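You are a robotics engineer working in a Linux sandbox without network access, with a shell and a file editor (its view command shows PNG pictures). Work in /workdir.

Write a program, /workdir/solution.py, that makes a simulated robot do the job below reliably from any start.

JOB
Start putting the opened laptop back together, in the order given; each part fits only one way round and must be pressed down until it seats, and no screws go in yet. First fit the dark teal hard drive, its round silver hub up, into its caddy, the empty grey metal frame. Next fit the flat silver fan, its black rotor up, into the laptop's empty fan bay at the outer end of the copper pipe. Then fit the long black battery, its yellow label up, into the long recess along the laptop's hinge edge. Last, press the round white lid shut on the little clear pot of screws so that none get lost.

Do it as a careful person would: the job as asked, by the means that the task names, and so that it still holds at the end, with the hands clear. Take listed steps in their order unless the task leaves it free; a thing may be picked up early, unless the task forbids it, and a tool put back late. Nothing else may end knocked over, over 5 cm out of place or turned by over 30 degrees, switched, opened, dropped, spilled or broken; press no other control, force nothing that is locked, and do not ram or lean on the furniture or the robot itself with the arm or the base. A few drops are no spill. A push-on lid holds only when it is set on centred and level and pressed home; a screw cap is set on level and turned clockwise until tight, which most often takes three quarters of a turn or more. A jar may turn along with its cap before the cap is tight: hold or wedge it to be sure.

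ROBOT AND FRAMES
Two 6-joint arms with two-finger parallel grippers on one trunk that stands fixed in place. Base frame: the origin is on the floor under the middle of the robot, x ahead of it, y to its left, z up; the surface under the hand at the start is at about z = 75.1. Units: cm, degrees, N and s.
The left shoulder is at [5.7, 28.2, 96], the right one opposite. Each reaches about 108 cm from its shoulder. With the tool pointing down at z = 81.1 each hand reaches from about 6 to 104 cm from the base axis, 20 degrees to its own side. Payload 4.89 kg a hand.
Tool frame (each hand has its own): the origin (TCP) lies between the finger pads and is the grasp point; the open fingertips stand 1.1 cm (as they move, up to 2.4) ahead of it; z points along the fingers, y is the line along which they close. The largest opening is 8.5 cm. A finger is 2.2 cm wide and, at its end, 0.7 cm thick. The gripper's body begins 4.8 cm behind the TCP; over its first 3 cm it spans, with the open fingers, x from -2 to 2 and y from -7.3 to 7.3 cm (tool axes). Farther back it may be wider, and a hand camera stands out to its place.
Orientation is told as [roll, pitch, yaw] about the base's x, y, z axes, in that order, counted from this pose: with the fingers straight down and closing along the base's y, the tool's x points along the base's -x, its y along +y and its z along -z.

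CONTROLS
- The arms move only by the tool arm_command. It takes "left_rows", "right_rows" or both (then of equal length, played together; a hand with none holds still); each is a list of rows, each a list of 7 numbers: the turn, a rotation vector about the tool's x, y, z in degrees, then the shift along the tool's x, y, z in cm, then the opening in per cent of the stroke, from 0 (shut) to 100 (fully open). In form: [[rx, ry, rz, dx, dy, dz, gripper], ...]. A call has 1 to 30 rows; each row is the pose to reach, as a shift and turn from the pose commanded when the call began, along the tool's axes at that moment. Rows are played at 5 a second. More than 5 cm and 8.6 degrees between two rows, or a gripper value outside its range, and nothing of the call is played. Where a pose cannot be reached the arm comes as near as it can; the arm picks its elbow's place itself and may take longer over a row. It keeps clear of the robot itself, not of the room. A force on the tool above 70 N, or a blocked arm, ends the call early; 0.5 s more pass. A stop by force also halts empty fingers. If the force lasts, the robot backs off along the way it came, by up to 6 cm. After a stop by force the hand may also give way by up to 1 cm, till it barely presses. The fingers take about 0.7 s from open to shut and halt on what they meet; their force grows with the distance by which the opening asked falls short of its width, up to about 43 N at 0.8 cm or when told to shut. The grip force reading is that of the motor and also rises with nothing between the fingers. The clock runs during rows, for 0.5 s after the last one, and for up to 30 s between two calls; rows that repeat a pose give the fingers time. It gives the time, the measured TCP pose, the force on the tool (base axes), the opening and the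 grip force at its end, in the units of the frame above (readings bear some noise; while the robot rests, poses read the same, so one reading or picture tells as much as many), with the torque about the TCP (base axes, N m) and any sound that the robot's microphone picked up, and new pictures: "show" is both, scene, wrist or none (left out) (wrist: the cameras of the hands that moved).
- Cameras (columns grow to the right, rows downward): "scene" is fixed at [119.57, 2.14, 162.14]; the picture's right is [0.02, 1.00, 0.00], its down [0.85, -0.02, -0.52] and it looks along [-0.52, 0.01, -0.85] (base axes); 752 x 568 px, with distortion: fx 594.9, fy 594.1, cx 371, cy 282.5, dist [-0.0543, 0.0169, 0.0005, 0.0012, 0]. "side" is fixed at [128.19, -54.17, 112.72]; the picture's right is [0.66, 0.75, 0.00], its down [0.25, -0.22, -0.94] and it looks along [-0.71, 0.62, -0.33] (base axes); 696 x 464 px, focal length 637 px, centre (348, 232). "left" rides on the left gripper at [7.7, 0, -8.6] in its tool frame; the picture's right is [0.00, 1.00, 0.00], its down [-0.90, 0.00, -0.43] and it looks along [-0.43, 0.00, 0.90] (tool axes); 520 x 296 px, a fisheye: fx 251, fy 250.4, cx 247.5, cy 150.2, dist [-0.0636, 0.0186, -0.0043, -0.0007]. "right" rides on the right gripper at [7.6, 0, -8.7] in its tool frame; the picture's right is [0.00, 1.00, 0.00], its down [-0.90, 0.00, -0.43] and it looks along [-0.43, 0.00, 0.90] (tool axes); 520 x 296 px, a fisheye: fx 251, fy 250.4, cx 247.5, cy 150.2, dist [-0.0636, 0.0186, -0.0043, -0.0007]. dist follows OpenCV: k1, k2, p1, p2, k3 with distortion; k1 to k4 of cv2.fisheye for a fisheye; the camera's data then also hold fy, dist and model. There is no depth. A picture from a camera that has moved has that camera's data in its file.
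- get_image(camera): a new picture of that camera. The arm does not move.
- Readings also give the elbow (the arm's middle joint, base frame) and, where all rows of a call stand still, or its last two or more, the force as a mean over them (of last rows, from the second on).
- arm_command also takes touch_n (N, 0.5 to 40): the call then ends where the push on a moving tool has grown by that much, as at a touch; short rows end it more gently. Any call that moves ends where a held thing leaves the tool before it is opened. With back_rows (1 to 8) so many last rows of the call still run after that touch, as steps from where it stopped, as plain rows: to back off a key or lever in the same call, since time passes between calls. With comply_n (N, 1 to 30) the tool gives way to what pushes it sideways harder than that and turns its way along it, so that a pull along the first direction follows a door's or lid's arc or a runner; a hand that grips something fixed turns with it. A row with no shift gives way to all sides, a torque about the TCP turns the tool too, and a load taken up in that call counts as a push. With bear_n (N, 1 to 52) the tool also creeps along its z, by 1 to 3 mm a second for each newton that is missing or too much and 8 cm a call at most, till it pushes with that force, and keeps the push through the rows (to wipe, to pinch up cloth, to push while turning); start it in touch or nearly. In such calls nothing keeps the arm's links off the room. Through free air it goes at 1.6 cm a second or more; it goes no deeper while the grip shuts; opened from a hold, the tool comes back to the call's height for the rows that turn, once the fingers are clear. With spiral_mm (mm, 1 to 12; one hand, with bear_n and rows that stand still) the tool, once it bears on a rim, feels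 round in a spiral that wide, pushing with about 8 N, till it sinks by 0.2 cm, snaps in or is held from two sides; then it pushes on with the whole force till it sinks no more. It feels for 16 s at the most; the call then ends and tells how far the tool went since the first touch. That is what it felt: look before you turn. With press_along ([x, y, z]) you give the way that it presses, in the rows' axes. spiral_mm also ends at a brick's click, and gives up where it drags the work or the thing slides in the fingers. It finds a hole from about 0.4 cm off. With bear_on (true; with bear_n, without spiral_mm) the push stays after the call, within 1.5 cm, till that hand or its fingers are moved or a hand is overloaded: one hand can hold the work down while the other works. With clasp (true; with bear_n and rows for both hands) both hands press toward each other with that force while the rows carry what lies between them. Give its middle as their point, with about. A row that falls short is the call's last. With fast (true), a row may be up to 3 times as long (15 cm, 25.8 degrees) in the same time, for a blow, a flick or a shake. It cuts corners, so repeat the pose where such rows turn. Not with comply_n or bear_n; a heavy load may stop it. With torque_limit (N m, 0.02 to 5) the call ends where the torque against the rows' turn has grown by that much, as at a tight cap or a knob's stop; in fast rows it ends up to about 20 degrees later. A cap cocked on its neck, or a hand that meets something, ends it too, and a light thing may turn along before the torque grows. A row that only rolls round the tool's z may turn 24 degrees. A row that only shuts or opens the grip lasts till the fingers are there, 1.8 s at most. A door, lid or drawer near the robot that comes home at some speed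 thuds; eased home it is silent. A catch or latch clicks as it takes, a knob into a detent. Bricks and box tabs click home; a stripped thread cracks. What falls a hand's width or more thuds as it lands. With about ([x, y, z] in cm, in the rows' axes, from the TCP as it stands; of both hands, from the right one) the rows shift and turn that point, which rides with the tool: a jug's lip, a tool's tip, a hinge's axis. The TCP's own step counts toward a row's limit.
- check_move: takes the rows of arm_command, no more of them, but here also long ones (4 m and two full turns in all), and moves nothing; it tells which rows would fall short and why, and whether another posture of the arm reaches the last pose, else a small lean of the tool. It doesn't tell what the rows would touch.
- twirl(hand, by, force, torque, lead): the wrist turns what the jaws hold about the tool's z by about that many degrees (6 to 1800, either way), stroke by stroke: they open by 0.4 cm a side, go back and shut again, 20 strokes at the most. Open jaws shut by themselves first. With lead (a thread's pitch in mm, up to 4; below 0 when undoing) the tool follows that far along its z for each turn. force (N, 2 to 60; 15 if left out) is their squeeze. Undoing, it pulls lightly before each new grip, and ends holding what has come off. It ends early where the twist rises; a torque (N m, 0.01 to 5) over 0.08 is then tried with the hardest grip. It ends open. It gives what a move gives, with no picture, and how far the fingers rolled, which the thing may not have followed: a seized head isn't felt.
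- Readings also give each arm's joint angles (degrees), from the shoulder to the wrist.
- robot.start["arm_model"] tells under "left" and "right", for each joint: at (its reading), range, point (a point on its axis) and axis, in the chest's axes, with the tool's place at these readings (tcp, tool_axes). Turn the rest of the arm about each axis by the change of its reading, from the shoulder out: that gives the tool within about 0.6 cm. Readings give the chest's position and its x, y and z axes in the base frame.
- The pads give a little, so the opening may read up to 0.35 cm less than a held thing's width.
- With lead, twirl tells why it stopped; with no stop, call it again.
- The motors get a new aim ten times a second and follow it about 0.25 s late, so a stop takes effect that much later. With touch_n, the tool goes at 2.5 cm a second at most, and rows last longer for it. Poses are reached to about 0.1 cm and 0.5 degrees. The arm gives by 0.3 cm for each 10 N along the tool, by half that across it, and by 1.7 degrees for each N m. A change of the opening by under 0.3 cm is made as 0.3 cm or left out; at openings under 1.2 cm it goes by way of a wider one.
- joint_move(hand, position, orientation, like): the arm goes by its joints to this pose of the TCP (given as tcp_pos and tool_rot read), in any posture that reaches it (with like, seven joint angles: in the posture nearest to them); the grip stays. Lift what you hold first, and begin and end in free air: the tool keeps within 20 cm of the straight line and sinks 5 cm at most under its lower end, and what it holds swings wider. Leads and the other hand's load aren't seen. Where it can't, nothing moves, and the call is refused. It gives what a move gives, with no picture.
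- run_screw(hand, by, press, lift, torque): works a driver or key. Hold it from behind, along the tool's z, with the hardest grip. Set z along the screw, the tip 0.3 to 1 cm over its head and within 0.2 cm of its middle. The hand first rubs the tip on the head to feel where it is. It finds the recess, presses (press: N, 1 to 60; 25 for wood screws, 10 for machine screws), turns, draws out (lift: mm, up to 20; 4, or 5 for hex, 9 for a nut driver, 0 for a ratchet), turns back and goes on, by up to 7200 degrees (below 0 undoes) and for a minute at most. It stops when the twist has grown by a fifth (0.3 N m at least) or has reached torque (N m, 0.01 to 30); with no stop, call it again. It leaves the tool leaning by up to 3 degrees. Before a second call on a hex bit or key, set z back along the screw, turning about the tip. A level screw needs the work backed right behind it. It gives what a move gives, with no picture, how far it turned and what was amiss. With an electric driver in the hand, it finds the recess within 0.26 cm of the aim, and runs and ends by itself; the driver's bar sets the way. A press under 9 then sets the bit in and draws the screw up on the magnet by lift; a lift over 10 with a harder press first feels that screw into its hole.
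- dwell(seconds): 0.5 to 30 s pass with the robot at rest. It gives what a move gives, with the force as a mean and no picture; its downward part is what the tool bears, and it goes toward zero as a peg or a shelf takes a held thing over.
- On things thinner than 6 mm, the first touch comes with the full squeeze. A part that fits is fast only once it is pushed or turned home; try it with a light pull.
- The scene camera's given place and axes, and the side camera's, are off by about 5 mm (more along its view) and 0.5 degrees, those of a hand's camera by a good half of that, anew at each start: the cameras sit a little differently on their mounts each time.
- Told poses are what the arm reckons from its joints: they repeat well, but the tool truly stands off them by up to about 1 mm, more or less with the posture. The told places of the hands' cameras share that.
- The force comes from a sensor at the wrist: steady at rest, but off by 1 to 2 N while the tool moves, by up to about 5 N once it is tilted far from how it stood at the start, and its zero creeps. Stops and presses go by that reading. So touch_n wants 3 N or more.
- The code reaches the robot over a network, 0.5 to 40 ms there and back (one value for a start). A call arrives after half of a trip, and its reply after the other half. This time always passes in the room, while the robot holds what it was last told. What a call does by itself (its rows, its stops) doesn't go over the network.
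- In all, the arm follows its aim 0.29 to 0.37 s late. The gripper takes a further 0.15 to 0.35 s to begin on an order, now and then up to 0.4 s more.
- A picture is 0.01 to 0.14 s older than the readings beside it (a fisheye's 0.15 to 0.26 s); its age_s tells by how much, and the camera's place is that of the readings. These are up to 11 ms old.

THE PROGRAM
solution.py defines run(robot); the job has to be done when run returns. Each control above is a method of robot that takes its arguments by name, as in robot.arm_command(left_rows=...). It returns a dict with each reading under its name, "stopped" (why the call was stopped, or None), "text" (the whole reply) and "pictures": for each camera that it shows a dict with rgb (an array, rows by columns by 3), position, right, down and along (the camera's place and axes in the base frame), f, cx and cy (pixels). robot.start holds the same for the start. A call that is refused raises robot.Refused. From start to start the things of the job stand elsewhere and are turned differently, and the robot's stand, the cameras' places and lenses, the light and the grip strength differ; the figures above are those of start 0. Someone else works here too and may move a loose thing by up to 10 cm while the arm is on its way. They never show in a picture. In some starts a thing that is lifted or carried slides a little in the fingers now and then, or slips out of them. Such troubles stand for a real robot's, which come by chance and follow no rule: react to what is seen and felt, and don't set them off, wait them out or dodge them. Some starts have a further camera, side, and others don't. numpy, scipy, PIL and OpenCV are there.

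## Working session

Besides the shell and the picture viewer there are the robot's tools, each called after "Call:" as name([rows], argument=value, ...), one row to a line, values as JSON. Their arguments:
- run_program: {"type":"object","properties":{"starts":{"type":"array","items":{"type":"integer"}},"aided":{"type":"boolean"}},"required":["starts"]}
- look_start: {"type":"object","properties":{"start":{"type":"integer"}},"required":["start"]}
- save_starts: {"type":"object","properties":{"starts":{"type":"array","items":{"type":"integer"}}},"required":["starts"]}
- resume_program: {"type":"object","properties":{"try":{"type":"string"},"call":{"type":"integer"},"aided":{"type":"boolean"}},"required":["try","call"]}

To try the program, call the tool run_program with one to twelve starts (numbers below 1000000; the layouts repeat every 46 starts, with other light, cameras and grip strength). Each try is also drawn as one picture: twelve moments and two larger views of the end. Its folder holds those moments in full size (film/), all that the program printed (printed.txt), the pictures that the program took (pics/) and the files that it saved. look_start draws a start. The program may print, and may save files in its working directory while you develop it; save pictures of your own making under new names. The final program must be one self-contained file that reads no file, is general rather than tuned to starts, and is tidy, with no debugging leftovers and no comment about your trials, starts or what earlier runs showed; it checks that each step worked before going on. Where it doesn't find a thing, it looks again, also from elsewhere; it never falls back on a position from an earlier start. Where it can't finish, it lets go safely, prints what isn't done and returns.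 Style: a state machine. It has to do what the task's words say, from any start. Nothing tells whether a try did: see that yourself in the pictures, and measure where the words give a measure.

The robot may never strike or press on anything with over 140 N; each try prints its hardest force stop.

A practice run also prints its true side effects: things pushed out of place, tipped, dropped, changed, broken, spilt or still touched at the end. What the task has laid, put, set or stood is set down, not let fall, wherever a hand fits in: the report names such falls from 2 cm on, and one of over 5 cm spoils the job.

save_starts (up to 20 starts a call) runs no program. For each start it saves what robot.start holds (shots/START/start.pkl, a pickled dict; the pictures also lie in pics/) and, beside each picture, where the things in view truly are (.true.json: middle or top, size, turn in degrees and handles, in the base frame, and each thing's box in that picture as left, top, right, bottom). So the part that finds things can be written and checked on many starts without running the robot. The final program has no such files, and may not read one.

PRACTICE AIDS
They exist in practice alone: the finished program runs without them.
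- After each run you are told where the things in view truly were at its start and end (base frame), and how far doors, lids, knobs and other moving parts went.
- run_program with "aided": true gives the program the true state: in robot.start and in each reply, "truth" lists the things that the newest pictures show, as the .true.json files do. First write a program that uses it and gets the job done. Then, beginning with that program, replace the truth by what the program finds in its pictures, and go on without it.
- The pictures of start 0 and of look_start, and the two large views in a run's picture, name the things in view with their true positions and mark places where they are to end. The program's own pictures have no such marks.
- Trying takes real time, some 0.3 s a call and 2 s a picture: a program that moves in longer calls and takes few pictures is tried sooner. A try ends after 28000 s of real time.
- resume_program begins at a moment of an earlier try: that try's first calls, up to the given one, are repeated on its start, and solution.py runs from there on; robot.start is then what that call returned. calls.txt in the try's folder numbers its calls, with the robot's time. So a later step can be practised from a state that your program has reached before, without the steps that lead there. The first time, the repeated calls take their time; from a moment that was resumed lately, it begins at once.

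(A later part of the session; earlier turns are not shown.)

```bash
cd /workdir && sed -n 1,420p src/f_job.py
```

```text
# ------------------------------------------------------------------ the steps

@dataclass(eq=False)
class Step:
    words: str
    part: Drawing
    holder: Drawing
    seat: Pose              # the seated part, in the holder's frame
    entry: tuple            # the shift from the seat at which the part goes in most freely
    nudge: tuple            # the size of a correction along and across the fingers
    landing: float          # the height over the table that the fingertips pass when the part has entered
    carry: float            # the height of its underside over the table on the way
    spot: tuple             # where the fingertips take it
    width: float
    release: float          # the opening that lets it go inside the holder
    span: float             # the opening at which both fingertips stand on its top
    slack: tuple            # how far off its seat, along and across, it can still be rubbed and pressed home


STEPS = (
    Step("fit the hard drive into its caddy", DRIVE, CADDY, Pose.flat(-0.55, 0.01, 0.06),
         entry=(0.2, 0.0), nudge=(0.15, 0.07), landing=0.9, carry=2.2,
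         spot=(0.0, 0.0, 0.26), width=7.0, release=7.7, span=3.5, slack=(3.0, 0.6)),
    Step("fit the fan into its bay", FAN, LAPTOP, Pose.flat(11.24, 5.78, 1.05, 180.0),
         entry=(0.05, 0.07), nudge=(0.1, 0.1), landing=1.5, carry=2.9,
         spot=(-0.8, 0.55, 0.12), width=7.24, release=7.8, span=4.4, slack=(0.5, 0.5)),
    Step("fit the battery into its recess", BATTERY, LAPTOP, Pose.flat(-0.63, 10.65, 1.12),
         entry=(0.05, -0.03), nudge=(0.15, 0.1), landing=2.3, carry=2.9,
         spot=(0.0, 0.0, 0.15), width=3.28, release=4.1, span=0.5, slack=(1.5, 0.6)),
    Step("press the lid shut on the pot of screws", LID, POT, Pose.flat(0.0, 0.0, 1.5),
         entry=(0.0, 0.0), nudge=(0.13, 0.1), landing=1.98, carry=2.8,
         spot=(0.0, 0.0, 0.1), width=3.7, release=5.0, span=1.2, slack=(0.3, 0.3)))

# Where a part that has met an edge is lowered next: nudges along and across the fingers, and a turn.
NUDGES = ((0, 0, 0), (1, 0, 0), (-1, 0, 0), (0, 1, 0), (0, -1, 0), (1, 1, 0.5), (1, -1, -0.5),
          (-1, 1, -0.5), (-1, -1, 0.5), (2, 0, 0), (-2, 0, 0), (0, 2, 0), (0, -2, 0))


@dataclass
class Grip:
    """A way to take a step's part: a hand, its yaw on the part and its lean."""
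    step: Step
    hand: Hand
    yaw: float
    lean: float

    @cached_property
    def grasp(self):
        """The hand's pose in the part's frame."""
        return tips_at(self.step.spot, self.yaw, self.lean, self.step.width)

    def spare(self, part):
        return self.hand.spare((part @ self.grasp).raised(2.0))

    def room(self, part, floorplan):
        """How much bare table there is round the open fingers."""
        fingers = [(x, side * (self.step.width / 2 + y), 0) for x in (-1.1, 0, 1.1) for side in (-1, 1) for y in (0.8, 1.4)]
        return floorplan.clearance((part @ Pose.flat(*self.step.spot, self.yaw))(fingers))


class Slipped(Exception):
    """The part has left the fingers."""


# ------------------------------------------------------------------ the state machine

class Job:
    """Each state is a method that gives the next state."""
    LIMITS = {"find": 24, "slide": 6, "pick": 12, "carry": 16, "lower": 40}

    def __init__(self, robot):
        self.robot, self.ear = robot, Ear()
        self.hands = [Hand(robot, side, self.ear) for side in ("left", "right")]
        self.hand = self.hands[0]
        self.todo, self.finished, self.reviews = list(STEPS), [], 0
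        self.poses, self.views = {}, {}
        self.tries, self.failures = Counter(), Counter()
        self.grip = self.held = self.home = self.aside = self.sliding = None

    @property
    def step(self):
        return self.todo[0]

    def run(self):
        state = self.survey
        try:
            while state is not None:
                self.tries[state.__name__] += 1
                if self.tries[state.__name__] > self.LIMITS.get(state.__name__, np.inf):
                    raise Stuck(f"too many tries to {state.__name__} the {self.step.part.name}")
                try:
                    state = state()
                except Slipped:
                    state = self.let_go
        except (Stuck, self.robot.Refused) as trouble:
            print("Stopped:", trouble)
            if self.held is not None:
                self.hand.feel_down(self.hand.pose.raised(TABLE_Z - 0.3 - self.poses[self.step.part].p[2]))
                self.let_go()
        with suppress(Stuck):
            self.hand.park()
        for step in self.todo:
            print("Not done:", step.words)

    # -------------------------------------------------------------- states

    def survey(self):
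        view = next(self.overviews())
        for drawing in (LAPTOP, DRIVE, CADDY, FAN, BATTERY, LID, POT):
            for _, pose in search(drawing, view, TABLE_AREA, TABLE_Z, 1):
                self.poses[drawing] = pose
        self.locate(LAPTOP)
        return self.find

    def find(self):
        """Look closely at the part and at its holder."""
        step = self.step
        self.views = {}
        self.locate(step.part)
        part, view = self.poses[step.part], self.views[step.part]
        view.screens = [(step.part, part)]
        under = (part @ step.seat.inverse()).levelled().at_height(TABLE_Z)
        if self.ear.snapped and abs(part.p[2] - TABLE_Z - step.seat.p[2]) < 0.5 and (
                step.holder is POT or apart(under, self.poses[step.holder]) > 1.0):
            self.poses[step.holder] = under
        covered = step.holder in self.poses and apart(part, self.seated()) < 2.0
        if not (covered and (step.holder is POT or self.confirm_holder(view, LYING))):
            self.locate(step.holder)
        return self.judge

    def judge(self):
        """Tell from where the part lies whether it is seated, wants pressing or has to be picked up."""
        step = self.step
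        miss = self.seated().inverse() @ self.poses[step.part]
        off = np.abs(miss.p) + [0, slant(miss.yaw / 2) * 2 * step.part.high[0], 0]
        if all(off < 0.45) and (self.ear.snapped or (step in self.finished and self.tries["press"])):
            self.finished.append(self.todo.pop(0))
            return self.next_step
        if self.ear.loosened:
            return self.next_step
        self.ear.snapped = False
        presses = 6 if step.part is DRIVE else 2
        if all(off < (*step.slack, 1.0)) and self.tries["press"] < presses:
            return self.press
        return self.plan

    def plan(self):
        """Choose a grip that serves from the table to the seat, or the move that leads to one."""
        step, part, seated = self.step, self.poses[self.step.part], self.seated()
        floorplan = Floorplan(self.views.values(), self.poses, step.part)
        grips = self.grips()
        fitting = [grip for grip in grips if grip.spare(seated) > 0]
        taking = [grip for grip in grips if grip.spare(part) > 0]
        roomy = [grip for grip in taking if part.p[2] > TABLE_Z or grip.room(part, floorplan) > 0]
        if not fitting or not taking or (not roomy and self.tries["slide"] < 2):
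            self.sliding = step.part if fitting else step.holder
            return self.slide

        def cost(grip):
            crowding = sum(max(0.0, 1.0 - grip.room(pose, floorplan)) for pose in (part, seated)) * step.part.round
            strain = sum(max(0.0, 2.0 - grip.spare(pose)) for pose in (part, seated) if grip.spare(pose) > 0)
            return (abs(grip.lean) / 5 + strain + 3 * crowding + (grip.hand is not self.hand)
                    + abs(grip.hand.posture(part @ grip.grasp)[2]) / 200 + 2 * self.failures[grip.hand.side, grip.yaw])

        taking = sorted(roomy or taking, key=cost)
        direct = [grip for grip in taking if grip.spare(seated) > 0]
        self.grip, self.aside = (direct[0], None) if direct else self.relay(taking, fitting)
        return self.pick

    def slide(self):
        """Draw a thing over the cloth with the fingertips, into reach or clear of its neighbours."""
        drawing, pose = self.sliding, self.poses[self.sliding]
        shift = self.shortest_slide(drawing)
        if drawing is CADDY:        # the fingers stand inside the frame and push on a rail
            spot, opening, yaws, travel = pose.p, 4.0, (90, -90), shift * (1 + 2.4 / np.linalg.norm(shift))
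        else:
            spot, opening, yaws, travel = pose([0, 0, drawing.top]), self.step.span, (0, 90, 180, -90), shift
            if drawing is BATTERY:
                opening, yaws = 8.0, (90, -90)
        hand, start = self.fingertip_pose(spot, opening, [pose.yaw + yaw for yaw in yaws], travel)
        self.use(hand)
        hand.order = opening
        hand.fly(start.raised(1.5))
        if self.confirm(drawing, hand.look(), LYING) and hand.feel_down(start.raised(-0.5)):
            hand.move(hand.aim.raised(0.25 if drawing is CADDY else -0.25), step=0.1)
            hand.move(hand.aim.moved(travel), step=0.3, rest=1, touch_n=15)
            self.poses[drawing] = pose.moved(shift)
        hand.rise(2.5)
        return self.find

    def pick(self):
        step, grip, hand = self.step, self.grip, self.grip.hand
        self.use(hand)
        hand.order = min(step.width + 1.1, STROKE - 0.35)
        hand.fly((self.poses[step.part] @ grip.grasp).raised(2.0))
        if not self.confirm(step.part, hand.look(), LYING):
            return self.find

        # The open fingers feel for the ground beside the part; they reach lower as they shut.
        part = self.poses[step.part]
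        grasp = part @ grip.grasp
        hand.steer(grasp.raised(0.8))
        touched = hand.feel_down(grasp.raised(tip_reach(hand.opening) - tip_reach(step.width) - 0.5))
        ground = hand.tip_z - part([*step.spot[:2], 0])[2] if touched else 0.0
        if ground < 0.45:
            hand.settle(grasp.raised(min(ground, max(0.15, ground - step.spot[2]))))
            if not self.confirm(step.part, hand.look(), LYING) or apart(self.poses[step.part] @ grip.grasp, grasp) > 0.4:
                hand.rise(2.0)
                return self.find
            hand.open_to(step.width - 1.0)
        if abs(hand.opening - step.width) > 0.3:
            self.failures[hand.side, grip.yaw] += 1
            return self.let_go

        self.home = self.home or part.levelled().at_height(TABLE_Z)
        self.held = hand.pose.inverse() @ self.poses[step.part].raised(np.clip(ground, -0.15, 0.15))
        self.look_at_held()
        unloaded = hand.force[2]
        hand.move(hand.aim.raised(0.3), step=0.1, rest=2)
        if unloaded - hand.force[2] > 5.5 and apart(self.poses[step.part], self.seated()) < 0.4:
            hand.move(hand.aim.raised(-0.3), step=0.1, rest=1)
            self.ear.snapped = True
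            return self.let_go
        self.haul(self.poses[step.part].at_height(max(TABLE_Z + step.carry, part.p[2] + 1.0)), step=1.0)
        self.tries["press"] = 0
        return self.carry if self.aside is None else self.put_aside

    def carry(self):
        """Bring the part near its seat and measure both.

        A small holder shows behind the part when that is held a little past it. The laptop's
        seats are come to from its middle, away from the table's edge.
        """
        self.look_at_held()
        hover = self.entry().at_height(TABLE_Z + self.step.carry)
        way = along((hover @ self.held.inverse()).yaw)
        if self.step.holder is LAPTOP:
            way = (self.poses[LAPTOP].p - hover.p) * [1, 1, 0] / apart(self.poses[LAPTOP], hover)
        peeks = [hover.moved(way * distance) for distance in (5.0, 3.5, 2.0, 1.0, 0.0)]
        peeks = [peek for peek in peeks if self.hand.spare(peek @ self.held.inverse()) > -0.4]
        if peeks:
            self.haul(peeks[0])
            if self.confirm_holder(self.look_at_held(), KNOWN):
                return self.lower
        return self.put_aside

    def lower(self):
        step, hand = self.step, self.hand
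        self.haul(self.entry().at_height(TABLE_Z + step.carry), step=0.6)
        if not self.confirm_holder(self.look_at_held(), KNOWN, needed=False):
            return self.carry
        misses = self.failures["lower"]
        x, y, yaw = NUDGES[misses % len(NUDGES)]
        goal = self.entry() @ self.held.inverse()
        goal = Pose(goal.p + turn(UP * goal.yaw) @ [x * step.nudge[0], y * step.nudge[1], 0], turn(UP * yaw) @ goal.R)
        if step.holder is CADDY:
            goal = self.square_caddy(goal)
        else:
            hand.settle(goal.at_height(hand.pose.p[2] - 0.3))
        touched = hand.feel_down(goal.raised(-0.35), stage=0.35)
        self.check_hold()
        if touched and hand.tip_z - TABLE_Z < step.landing + 0.015 * misses:
            if step.holder is not CADDY:        # the fingers land on its rails before the drive is down
                hand.push(45.0)
            return self.let_go
        self.failures["lower"] += 1
        self.haul((hand.pose @ self.held).at_height(TABLE_Z + step.carry), step=0.5)
        return self.lower if touched and self.failures["lower"] % len(NUDGES) else self.put_aside

    def put_aside(self):
        """Set the part down at the chosen place, or else where it came from."""
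        place = self.aside or self.home
        if place is None:
            raise Stuck(f"there is no place to set the {self.step.part.name} down")
        self.haul(place.raised(self.step.carry))
        if self.hand.feel_down((place @ self.held.inverse()).raised(-0.6)):
            self.hand.push(4.0)
        return self.let_go

    def let_go(self):
        if self.held is not None:
            self.poses[self.step.part] = self.hand.pose @ self.held
        self.held = None
        self.hand.open_to(self.step.release)
        self.hand.rise(2.5)
        return self.find

    def press(self):
        """Set the fingertips on the part, rub it toward its seat and press it home."""
        step, part, seated = self.step, self.poses[self.step.part], self.seated()
        travel = (seated.p - part.p) * [1, 1, 0] * (apart(part, seated) > 0.12 and step.part is not LID)
        hand, start = self.fingertip_pose(part([0, 0, step.part.top]), step.span,
                                          [part.yaw + yaw for yaw in (0, 90, 180, -90)], travel)
        self.use(hand)
        hand.order = step.span
        hand.fly(start.raised(1.5))
        if self.confirm(step.part, hand.look(), LYING) and hand.feel_down(start.raised(-0.6)):
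            if travel.any() and not self.ear.snapped:
                hand.move(hand.aim.raised(-0.2), step=0.1)
                hand.move(hand.aim.moved(1.3 * travel), step=0.1, rest=1)
            hand.push(48.0)
        hand.rise(2.5)
        return self.find

    def next_step(self):
        """Go on, or go over the finished steps again if one of their parts was heard to come out."""
        if self.ear.loosened and self.reviews < 3:
            self.todo, self.reviews = list(STEPS), self.reviews + 1
        self.tries.clear()
        self.failures.clear()
        self.home, self.ear.snapped, self.ear.loosened = None, False, False
        return self.find if self.todo else None

    # -------------------------------------------------------------- finding things

    def overviews(self):
        """Wide pictures of the table: from the scene camera with the arms out of its way, then from a hand."""
        for hand in self.hands:
            if hand is self.hand or hand.mount is None:
                hand.park()
        yield View(self.robot.get_image(camera="scene")["pictures"]["scene"])
        for spot in ((78, 16), (52, 14), (56, -14), (80, -14)):
            pose = self.hand.viewpoint(np.r_[spot, TABLE_Z], 30.0)
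            if pose is not None:
                yield self.hand.look_from(pose)

    def guesses(self, drawing):
        if drawing in self.poses:
            yield self.poses[drawing]
        for _ in range(2):
            for view in self.overviews():
                found = search(drawing, view, TABLE_AREA, TABLE_Z)
                yield from (pose for likeness, pose in found if likeness > 0.75 * found[0][0])

    def locate(self, drawing):
        examine = self.examine_laptop if drawing is LAPTOP else self.examine
        if not any(examine(drawing, guess) for guess in self.guesses(drawing)):
            raise Stuck(f"the {drawing.name} is nowhere to be seen")

    def examine(self, drawing, guess):
        """Look at a guessed place from close by; tells whether the thing was found there."""
        step = self.step
        for _ in range(3):
            hands = [hand for hand in (self.hand, *self.hands) if hand.viewpoint(guess.p)]
            if not hands:
                break
            self.use(hands[0])
            view = self.hand.look_from(self.hand.viewpoint(guess.p))
            if drawing is step.holder:
                view.screens = [(step.part, self.poses[step.part])]
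            sighting = recognise(drawing, view, guess, loose=drawing is step.part)
            if sighting is None:
                break
            if apart(sighting.pose, guess) < 3.0:
                self.poses[drawing], self.views[drawing] = sighting.pose, view
                return True
            guess = sighting.pose
        return False

    def examine_laptop(self, drawing, guess):
        """The same from three sides, which also tells how the hand's camera sits on its mount."""
        spots = (((4, 0, 0), -85), ((8, 2, 0), 0), ((0, 3, 0), 85))
        poses = [self.hand.viewpoint(guess(spot), 17.0, swing) for spot, swing in spots]
        if not all(poses):
            return False
        views = [self.hand.look_from(pose) for pose in poses]
        area = [(centre - 4.0, centre + 4.0) for centre in guess.p[:2]]
        guesses = [guess] + [pose for view in views for _, pose in search(drawing, view, area, TABLE_Z, 1)]
        mount = np.zeros(6) if self.hand.mount is None else self.hand.mount
        for pose in guesses:
            sighting = fit_drawing(drawing, pose, views, reaches=(20, 14, 8, 5, 3, 2, 2), mount=mount)
            if sighting.fit > 0.6:
                self.poses[drawing], self.hand.mount = sighting.pose, sighting.mount
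                return True
        return False

    def confirm(self, drawing, view, play):
        """Measure a thing anew near its known pose; tells whether it is still there."""
        sighting = fit_drawing(drawing, self.poses[drawing], [view], play, (8, 4, 2, 2))
        if sighting.fit > GOOD_FIT:
            self.poses[drawing] = sighting.pose
        return sighting.fit > GOOD_FIT

    def confirm_holder(self, view, play, needed=True):
        holder = self.step.holder
        hidden = np.sum(view.shows(self.poses[holder](holder.points))) < 20
        return self.confirm(holder, view, play) or (hidden and not needed)

    # -------------------------------------------------------------- planning

    def seated(self):
        """Where the part belongs. A round part keeps the yaw that it has."""
        seated = self.poses[self.step.holder] @ self.step.seat
        return Pose.flat(*seated.p, self.poses[self.step.part].yaw) if self.step.part.round else seated

    def entry(self):
        return self.seated() @ Pose.flat(*self.step.entry)

    def grips(self):
        yaws, leans = ((range(0, 360, 20), (0,)) if self.step.part.round else
                       ((0, 180), (0, 5, -5, 10, -10, 15, -15) if self.step.part is DRIVE else (0,)))
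        return [Grip(self.step, *choice) for choice in product(self.hands, yaws, leans)]

    def relay(self, taking, fitting):
        """A grip, and a bare place to which it brings the part, from where another grip can go on."""
        drawing, part = self.step.part, self.poses[self.step.part]
        middle = self.hand.viewpoint((part.p + self.seated().p) / 2 * [0.9, 1, 1], 32.0)
        views = list(self.views.values()) + ([self.hand.look_from(middle)] if middle else [])
        floorplan = Floorplan(views, self.poses, drawing)
        places = [Pose.flat(*part.p[:2] + (x, y), TABLE_Z, part.yaw + yaw)
                  for x, y, yaw in product(range(-20, 21, 2), range(-34, 35, 2), (0, 25, -25, 50, -50, 90, -90))]

        def cost(place):
            return (apart(place, part) / 15 + abs(wrap(place.yaw - part.yaw)) / 100
                    - min(3.5, floorplan.clearance(place(np.r_[drawing.rim, drawing.rim / 2]))))

        for place in sorted(places, key=cost):
            for grip in taking:
```

```bash
cd /workdir && sed -n 420,540p src/f_job.py; cat dev/dbg2.py; cat dev/sub.py
```

```text
            for grip in taking:
                if grip.spare(place) > 1.0:
                    if any(other.spare(place) > 1.5 and other.room(place, floorplan) > 0.5 for other in fitting):
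                        return grip, place
                    break
        raise Stuck(f"there is no place to hand the {drawing.name} on")

    def shortest_slide(self, drawing):
        """The least shift of the part or its holder after which a grip has reach and room."""
        step, pose, grips = self.step, self.poses[drawing], self.grips()
        floorplan = Floorplan(self.views.values(), self.poses, drawing)
        wanted = min(0.5, floorplan.clearance(pose(drawing.rim)) - 0.1)
        angles = (90, -90) if drawing is CADDY else range(0, 360, 20)

        def merit(shift):
            moved = pose.moved(shift)
            if floorplan.clearance(moved(drawing.rim)) < wanted:
                return -np.inf
            if drawing is step.holder:
                return max(grip.spare(moved @ step.seat) for grip in grips)
            return max(min(grip.spare(moved) - 1.0, grip.room(moved, floorplan) - 0.3) for grip in grips)

        for distance in np.arange(1.5, 12.1, 0.5) if drawing is not LAPTOP else ():
            shift = max((along(pose.yaw + angle) * distance for angle in angles), key=merit)
            if merit(shift) > 0.4:
                return shift
        raise Stuck(f"the {drawing.name} cannot be brought into reach")

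    def fingertip_pose(self, spot, opening, yaws, travel):
        """The most upright way for a hand to set its fingertips on a spot and move them by travel."""
        for lean in (0, 8, 15, 22, 30):
            poses = [tips_at(spot, yaw, lean, opening) for yaw in yaws]
            for hand in (self.hand, *self.hands):
                usable = [pose for pose in poses if min(hand.spare(pose.raised(2.0)), hand.spare(pose.moved(travel))) > 1.0]
                if usable:
                    return hand, min(usable, key=lambda pose: abs(hand.posture(pose)[2]))
        raise Stuck(f"the {self.step.part.name} or its place is out of reach")

    # -------------------------------------------------------------- handling

    def use(self, hand):
        """Change hands; a camera that is used for the first time is checked against the laptop."""
        if hand is not self.hand:
            self.hand.park()
            self.hand = hand
            if hand.mount is None:
                self.locate(LAPTOP)

    def check_hold(self):
        self.poses[self.step.part] = self.hand.pose @ self.held
        if self.hand.opening < self.step.width - 0.45:
            raise Slipped

    def haul(self, place, step=2.5):
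        """Carry the held part to a pose, a short stretch at a time."""
        goal = place @ self.held.inverse()
        for _ in range(3):
            poses = self.hand.path(goal, step)
            poses += poses[-1:] * 3
            for first in range(0, len(poses), 8):
                stopped = self.hand.play(poses[first:first + 8])
                if stopped:
                    self.hand.play([self.hand.aim] * 3)
                self.check_hold()
                if stopped:
                    break
            else:
                return

    def square_caddy(self, goal):
        """Dip one edge of the drive between the rails and push the light caddy square with it.

        Gives the hand's goal for the caddy's new place.
        """
        hand, entry = self.hand, goal @ self.held

        def dipped(side, angle, shift):
            edge = Pose.flat(0.0, side * self.step.width / 2)
            dip = Pose([0.0, side * shift, 0.0], turn([-side * angle, 0.0, 0.0]))
            return entry @ edge @ dip @ (self.held @ edge).inverse()

        side = max((1, -1), key=lambda side: hand.spare(dipped(side, 4.0, 0.0)))
        start = dipped(side, 4.0, -0.25)
        hand.settle(start.raised(1.5))
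        hand.feel_down(start.raised(-0.35), stage=0.35)
        height = hand.pose.p[2] - start.p[2] + 0.1
        hand.steer(start.raised(height), 0.1)
        hand.steer(dipped(side, 4.0, 0.3).raised(height), 0.1, rest=1)
        hand.steer(dipped(side, 0.0, 0.45).raised(height), 0.15, rest=1)
        self.poses[CADDY] = self.poses[CADDY] @ Pose.flat(0.0, side * 0.4)
        return dipped(side, 0.0, 0.42)

    def look_at_held(self):
        """Measure how the part sits in the fingers; gives the view, in which it hides what lies under it."""
        part, view = self.step.part, self.hand.look()
        self.check_hold()
        sighting = fit_drawing(part, self.poses[part], [view], HELD)
        play = HELD if part.round else SLID         # an arc alone does not tell how far away it is
        slid = max((fit_drawing(part, self.hand.pose @ Pose.flat(x, 0) @ self.held, [view], play, (16, 10, 6, 3, 2))
                    for x in (0.0, -1.0, 1.0)), key=lambda other: other.fit)
        if slid.fit > sighting.fit + 0.08:
            sighting = slid
        if sighting.fit > GOOD_FIT:
            self.poses[part] = sighting.pose
        self.held = self.hand.pose.inverse() @ self.poses[part]
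        view.screens = [(part, self.poses[part])]
        return view


def run(robot):
    Job(robot).run()


# ---- debugging hooks
import pickle, time, traceback
import builtins
TRACE=open('trace.txt','w'); SUM=[]
def print(*a,**k):
    builtins.print(*a,**k,file=TRACE); TRACE.flush()
    if a and str(a[0]).startswith(('Stopped','Not done','Traceback')): builtins.print(*a)
LOG=[]; TRUE={}; CLOCK=[0.0]; CALLS=[0]
def P(p): return 'None' if p is None else '(%.2f %.2f %.2f | %.2f t%.1f)'%(*p.p,p.yaw,p.tilt)
def SS(s): return 'None' if s is None else '%s fit %.2f shown %.2f'%(P(s.pose),s.fit,s.shown)
def dump(): pickle.dump(LOG,open('log.pkl','wb'))
class Spy:
    def __init__(s,robot): s.r=robot; s.start=robot.start; s.Refused=robot.Refused
    def __getattr__(s,n):
        f=getattr(s.r,n)
        def g(**k):
            r=f(**k); CALLS[0]+=1; CLOCK[0]=r.get('time',CLOCK[0]); s.last=r
            for t in r.get('truth',[]) or []: TRUE[t['name']]=t
            extra=[l[:160] for l in r.get('text','').split('\n') if l.startswith('heard')]
            if r.get('stopped') and 'by as much as' not in r['stopped']: extra.append('STOP '+r['stopped'][:100])
            extra+=[l[:200] for l in r.get('text','').split('\n') if 'out of reach' in l]
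            if any('out of reach' in e for e in extra): SUM.append('SHORT')
            if any('pop' in e for e in extra): SUM.append('pop')
            if extra: print('      >> t%.0f'%CLOCK[0],*extra)
            return r
        return g
_vinit=View.__init__
def _vi(self,picture,mount=None,tool=None,opening=None):
    _vinit(self,picture,mount,tool,opening); self.number=len(LOG)
    pose=None if tool is None else tool@Pose([0,0,0],FLIP)
    LOG.append(dict(pic=dict(picture,rgb=cv2.imencode('.png',np.asarray(picture['rgb']))[1].tobytes()),mount=mount,pose=pose and (pose.p,pose.R),w=opening,side='',truth=dict(TRUE),fits=[],time=CLOCK[0]))
View.__init__=_vi
_fit=fit_drawing; QUIET=[0]
def _note(d,s,views,g):
    for v in views: LOG[v.number]['fits'].append((d.name,s.pose.p,s.pose.R,s.fit,s.shown,[(x.name,p.p,p.R) for x,p in v.screens],g.p,g.R))
def fit_drawing(d,g,views,*a,**k):
    s=_fit(d,g,views,*a,**k)
    if not QUIET[0]:
        _note(d,s,views,g); print('     v%d %s %s moved %.2f'%(views[0].number,d.name,SS(s),apart(s.pose,g)),np.round(s.mount,2) if k.get('mount') is not None else '')
    else: QUIET.append(round(s.fit,2))
    return s
_rec=recognise
def recognise(d,v,g,loose):
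    QUIET[:]=[1]; s=_rec(d,v,g,loose); all_=QUIET[1:]; QUIET[:]=[0]
    print('     v%d REC %s %s'%(v.number,d.name,SS(s)),all_)
    if s: _note(d,s,[v],g)
    else: LOG[v.number]['miss']=(d.name,g.p,g.R)
    return s
_lah=Job.look_at_held
def _l(self):
    QUIET[:]=[1]; v=_lah(self); all_=QUIET[1:]; QUIET[:]=[0]; d=self.step.part
    print('     v%d HELD %s'%(v.number,P(self.held)),all_); _note(d,Sighting(self.poses[d],max(all_),1),[v],self.poses[d]); return v
Job.look_at_held=_l
def _wrap(name):
    f=getattr(Job,name)
    def g(self):
        print('t%.0f c%d %s %s [%s]'%(CLOCK[0],CALLS[0],name.upper(),self.step.part.name,self.hand.side),end=' ')
        if name=='judge': print('miss',P(self.seated().inverse()@self.poses[self.step.part]),'snapped',self.ear.snapped,end='')
        if name=='pick': print(self.grip.hand.side,self.grip.yaw,self.grip.lean,'spare %.1f %.1f'%(self.grip.spare(self.poses[self.step.part]),self.grip.spare(self.seated())),'aside',P(self.aside),end='')
        if name in('lower','let_go','carry','put_aside'): print('held',P(self.held),'w',self.hand.opening,end='')
        if name=='let_go' and self.held is not None: print(' miss',P(self.seated().inverse()@self.hand.pose@self.held),end='')
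        print(); JOB[:]=[self]
        if self.step.part.name!=LAST[0]: LAST[0]=self.step.part.name; SUM.append(LAST[0])
        if name not in('judge','plan','survey'): SUM.append(dict(find='f',slide='SLIDE',pick='p',carry='c',lower='l',put_aside='ASIDE',let_go='g' if self.hand.opening>self.step.width-.45 else 'SLIP',press='P')[name])
        return f(self)
    g.__name__=name; setattr(Job,name,g)
JOB=[]; LAST=['']
for _n in 'survey find judge plan slide pick carry lower put_aside let_go press'.split(): _wrap(_n)
_fd=Hand.feel_down
def _f(self,goal,*a,**k):
    t=_fd(self,goal,*a,**k); print('     feel',t,'off goal',P(goal.inverse()@self.pose),'tip %.2f'%(self.tip_z-TABLE_Z),'F',self.force,'w',self.opening); return t
Hand.feel_down=_f
_pu=Hand.push
def _p(self,force):
    z=self.pose.p[2]; Fs=[]; rd=self.read
    def r(reply): rd(reply); Fs.append(round(self.force[2]))
    self.read=r; _pu(self,force); del self.read; print('     push',Fs,'sank %.2f'%(z-self.pose.p[2]),self.ear.snapped)
Hand.push=_p
_run=run
def run(robot):
    try: _run(Spy(robot))
    except Exception: traceback.print_exc(); print(traceback.format_exc())
    finally: print('END t%.0f'%CLOCK[0]); builtins.print(' '.join(SUM)); dump()
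def sub(p,*pairs):
    s=open(p).read()
    for a,b in pairs:
        assert s.count(a)==1,(p,a,s.count(a)); s=s.replace(a,b)
    open(p,'w').write(s)
```

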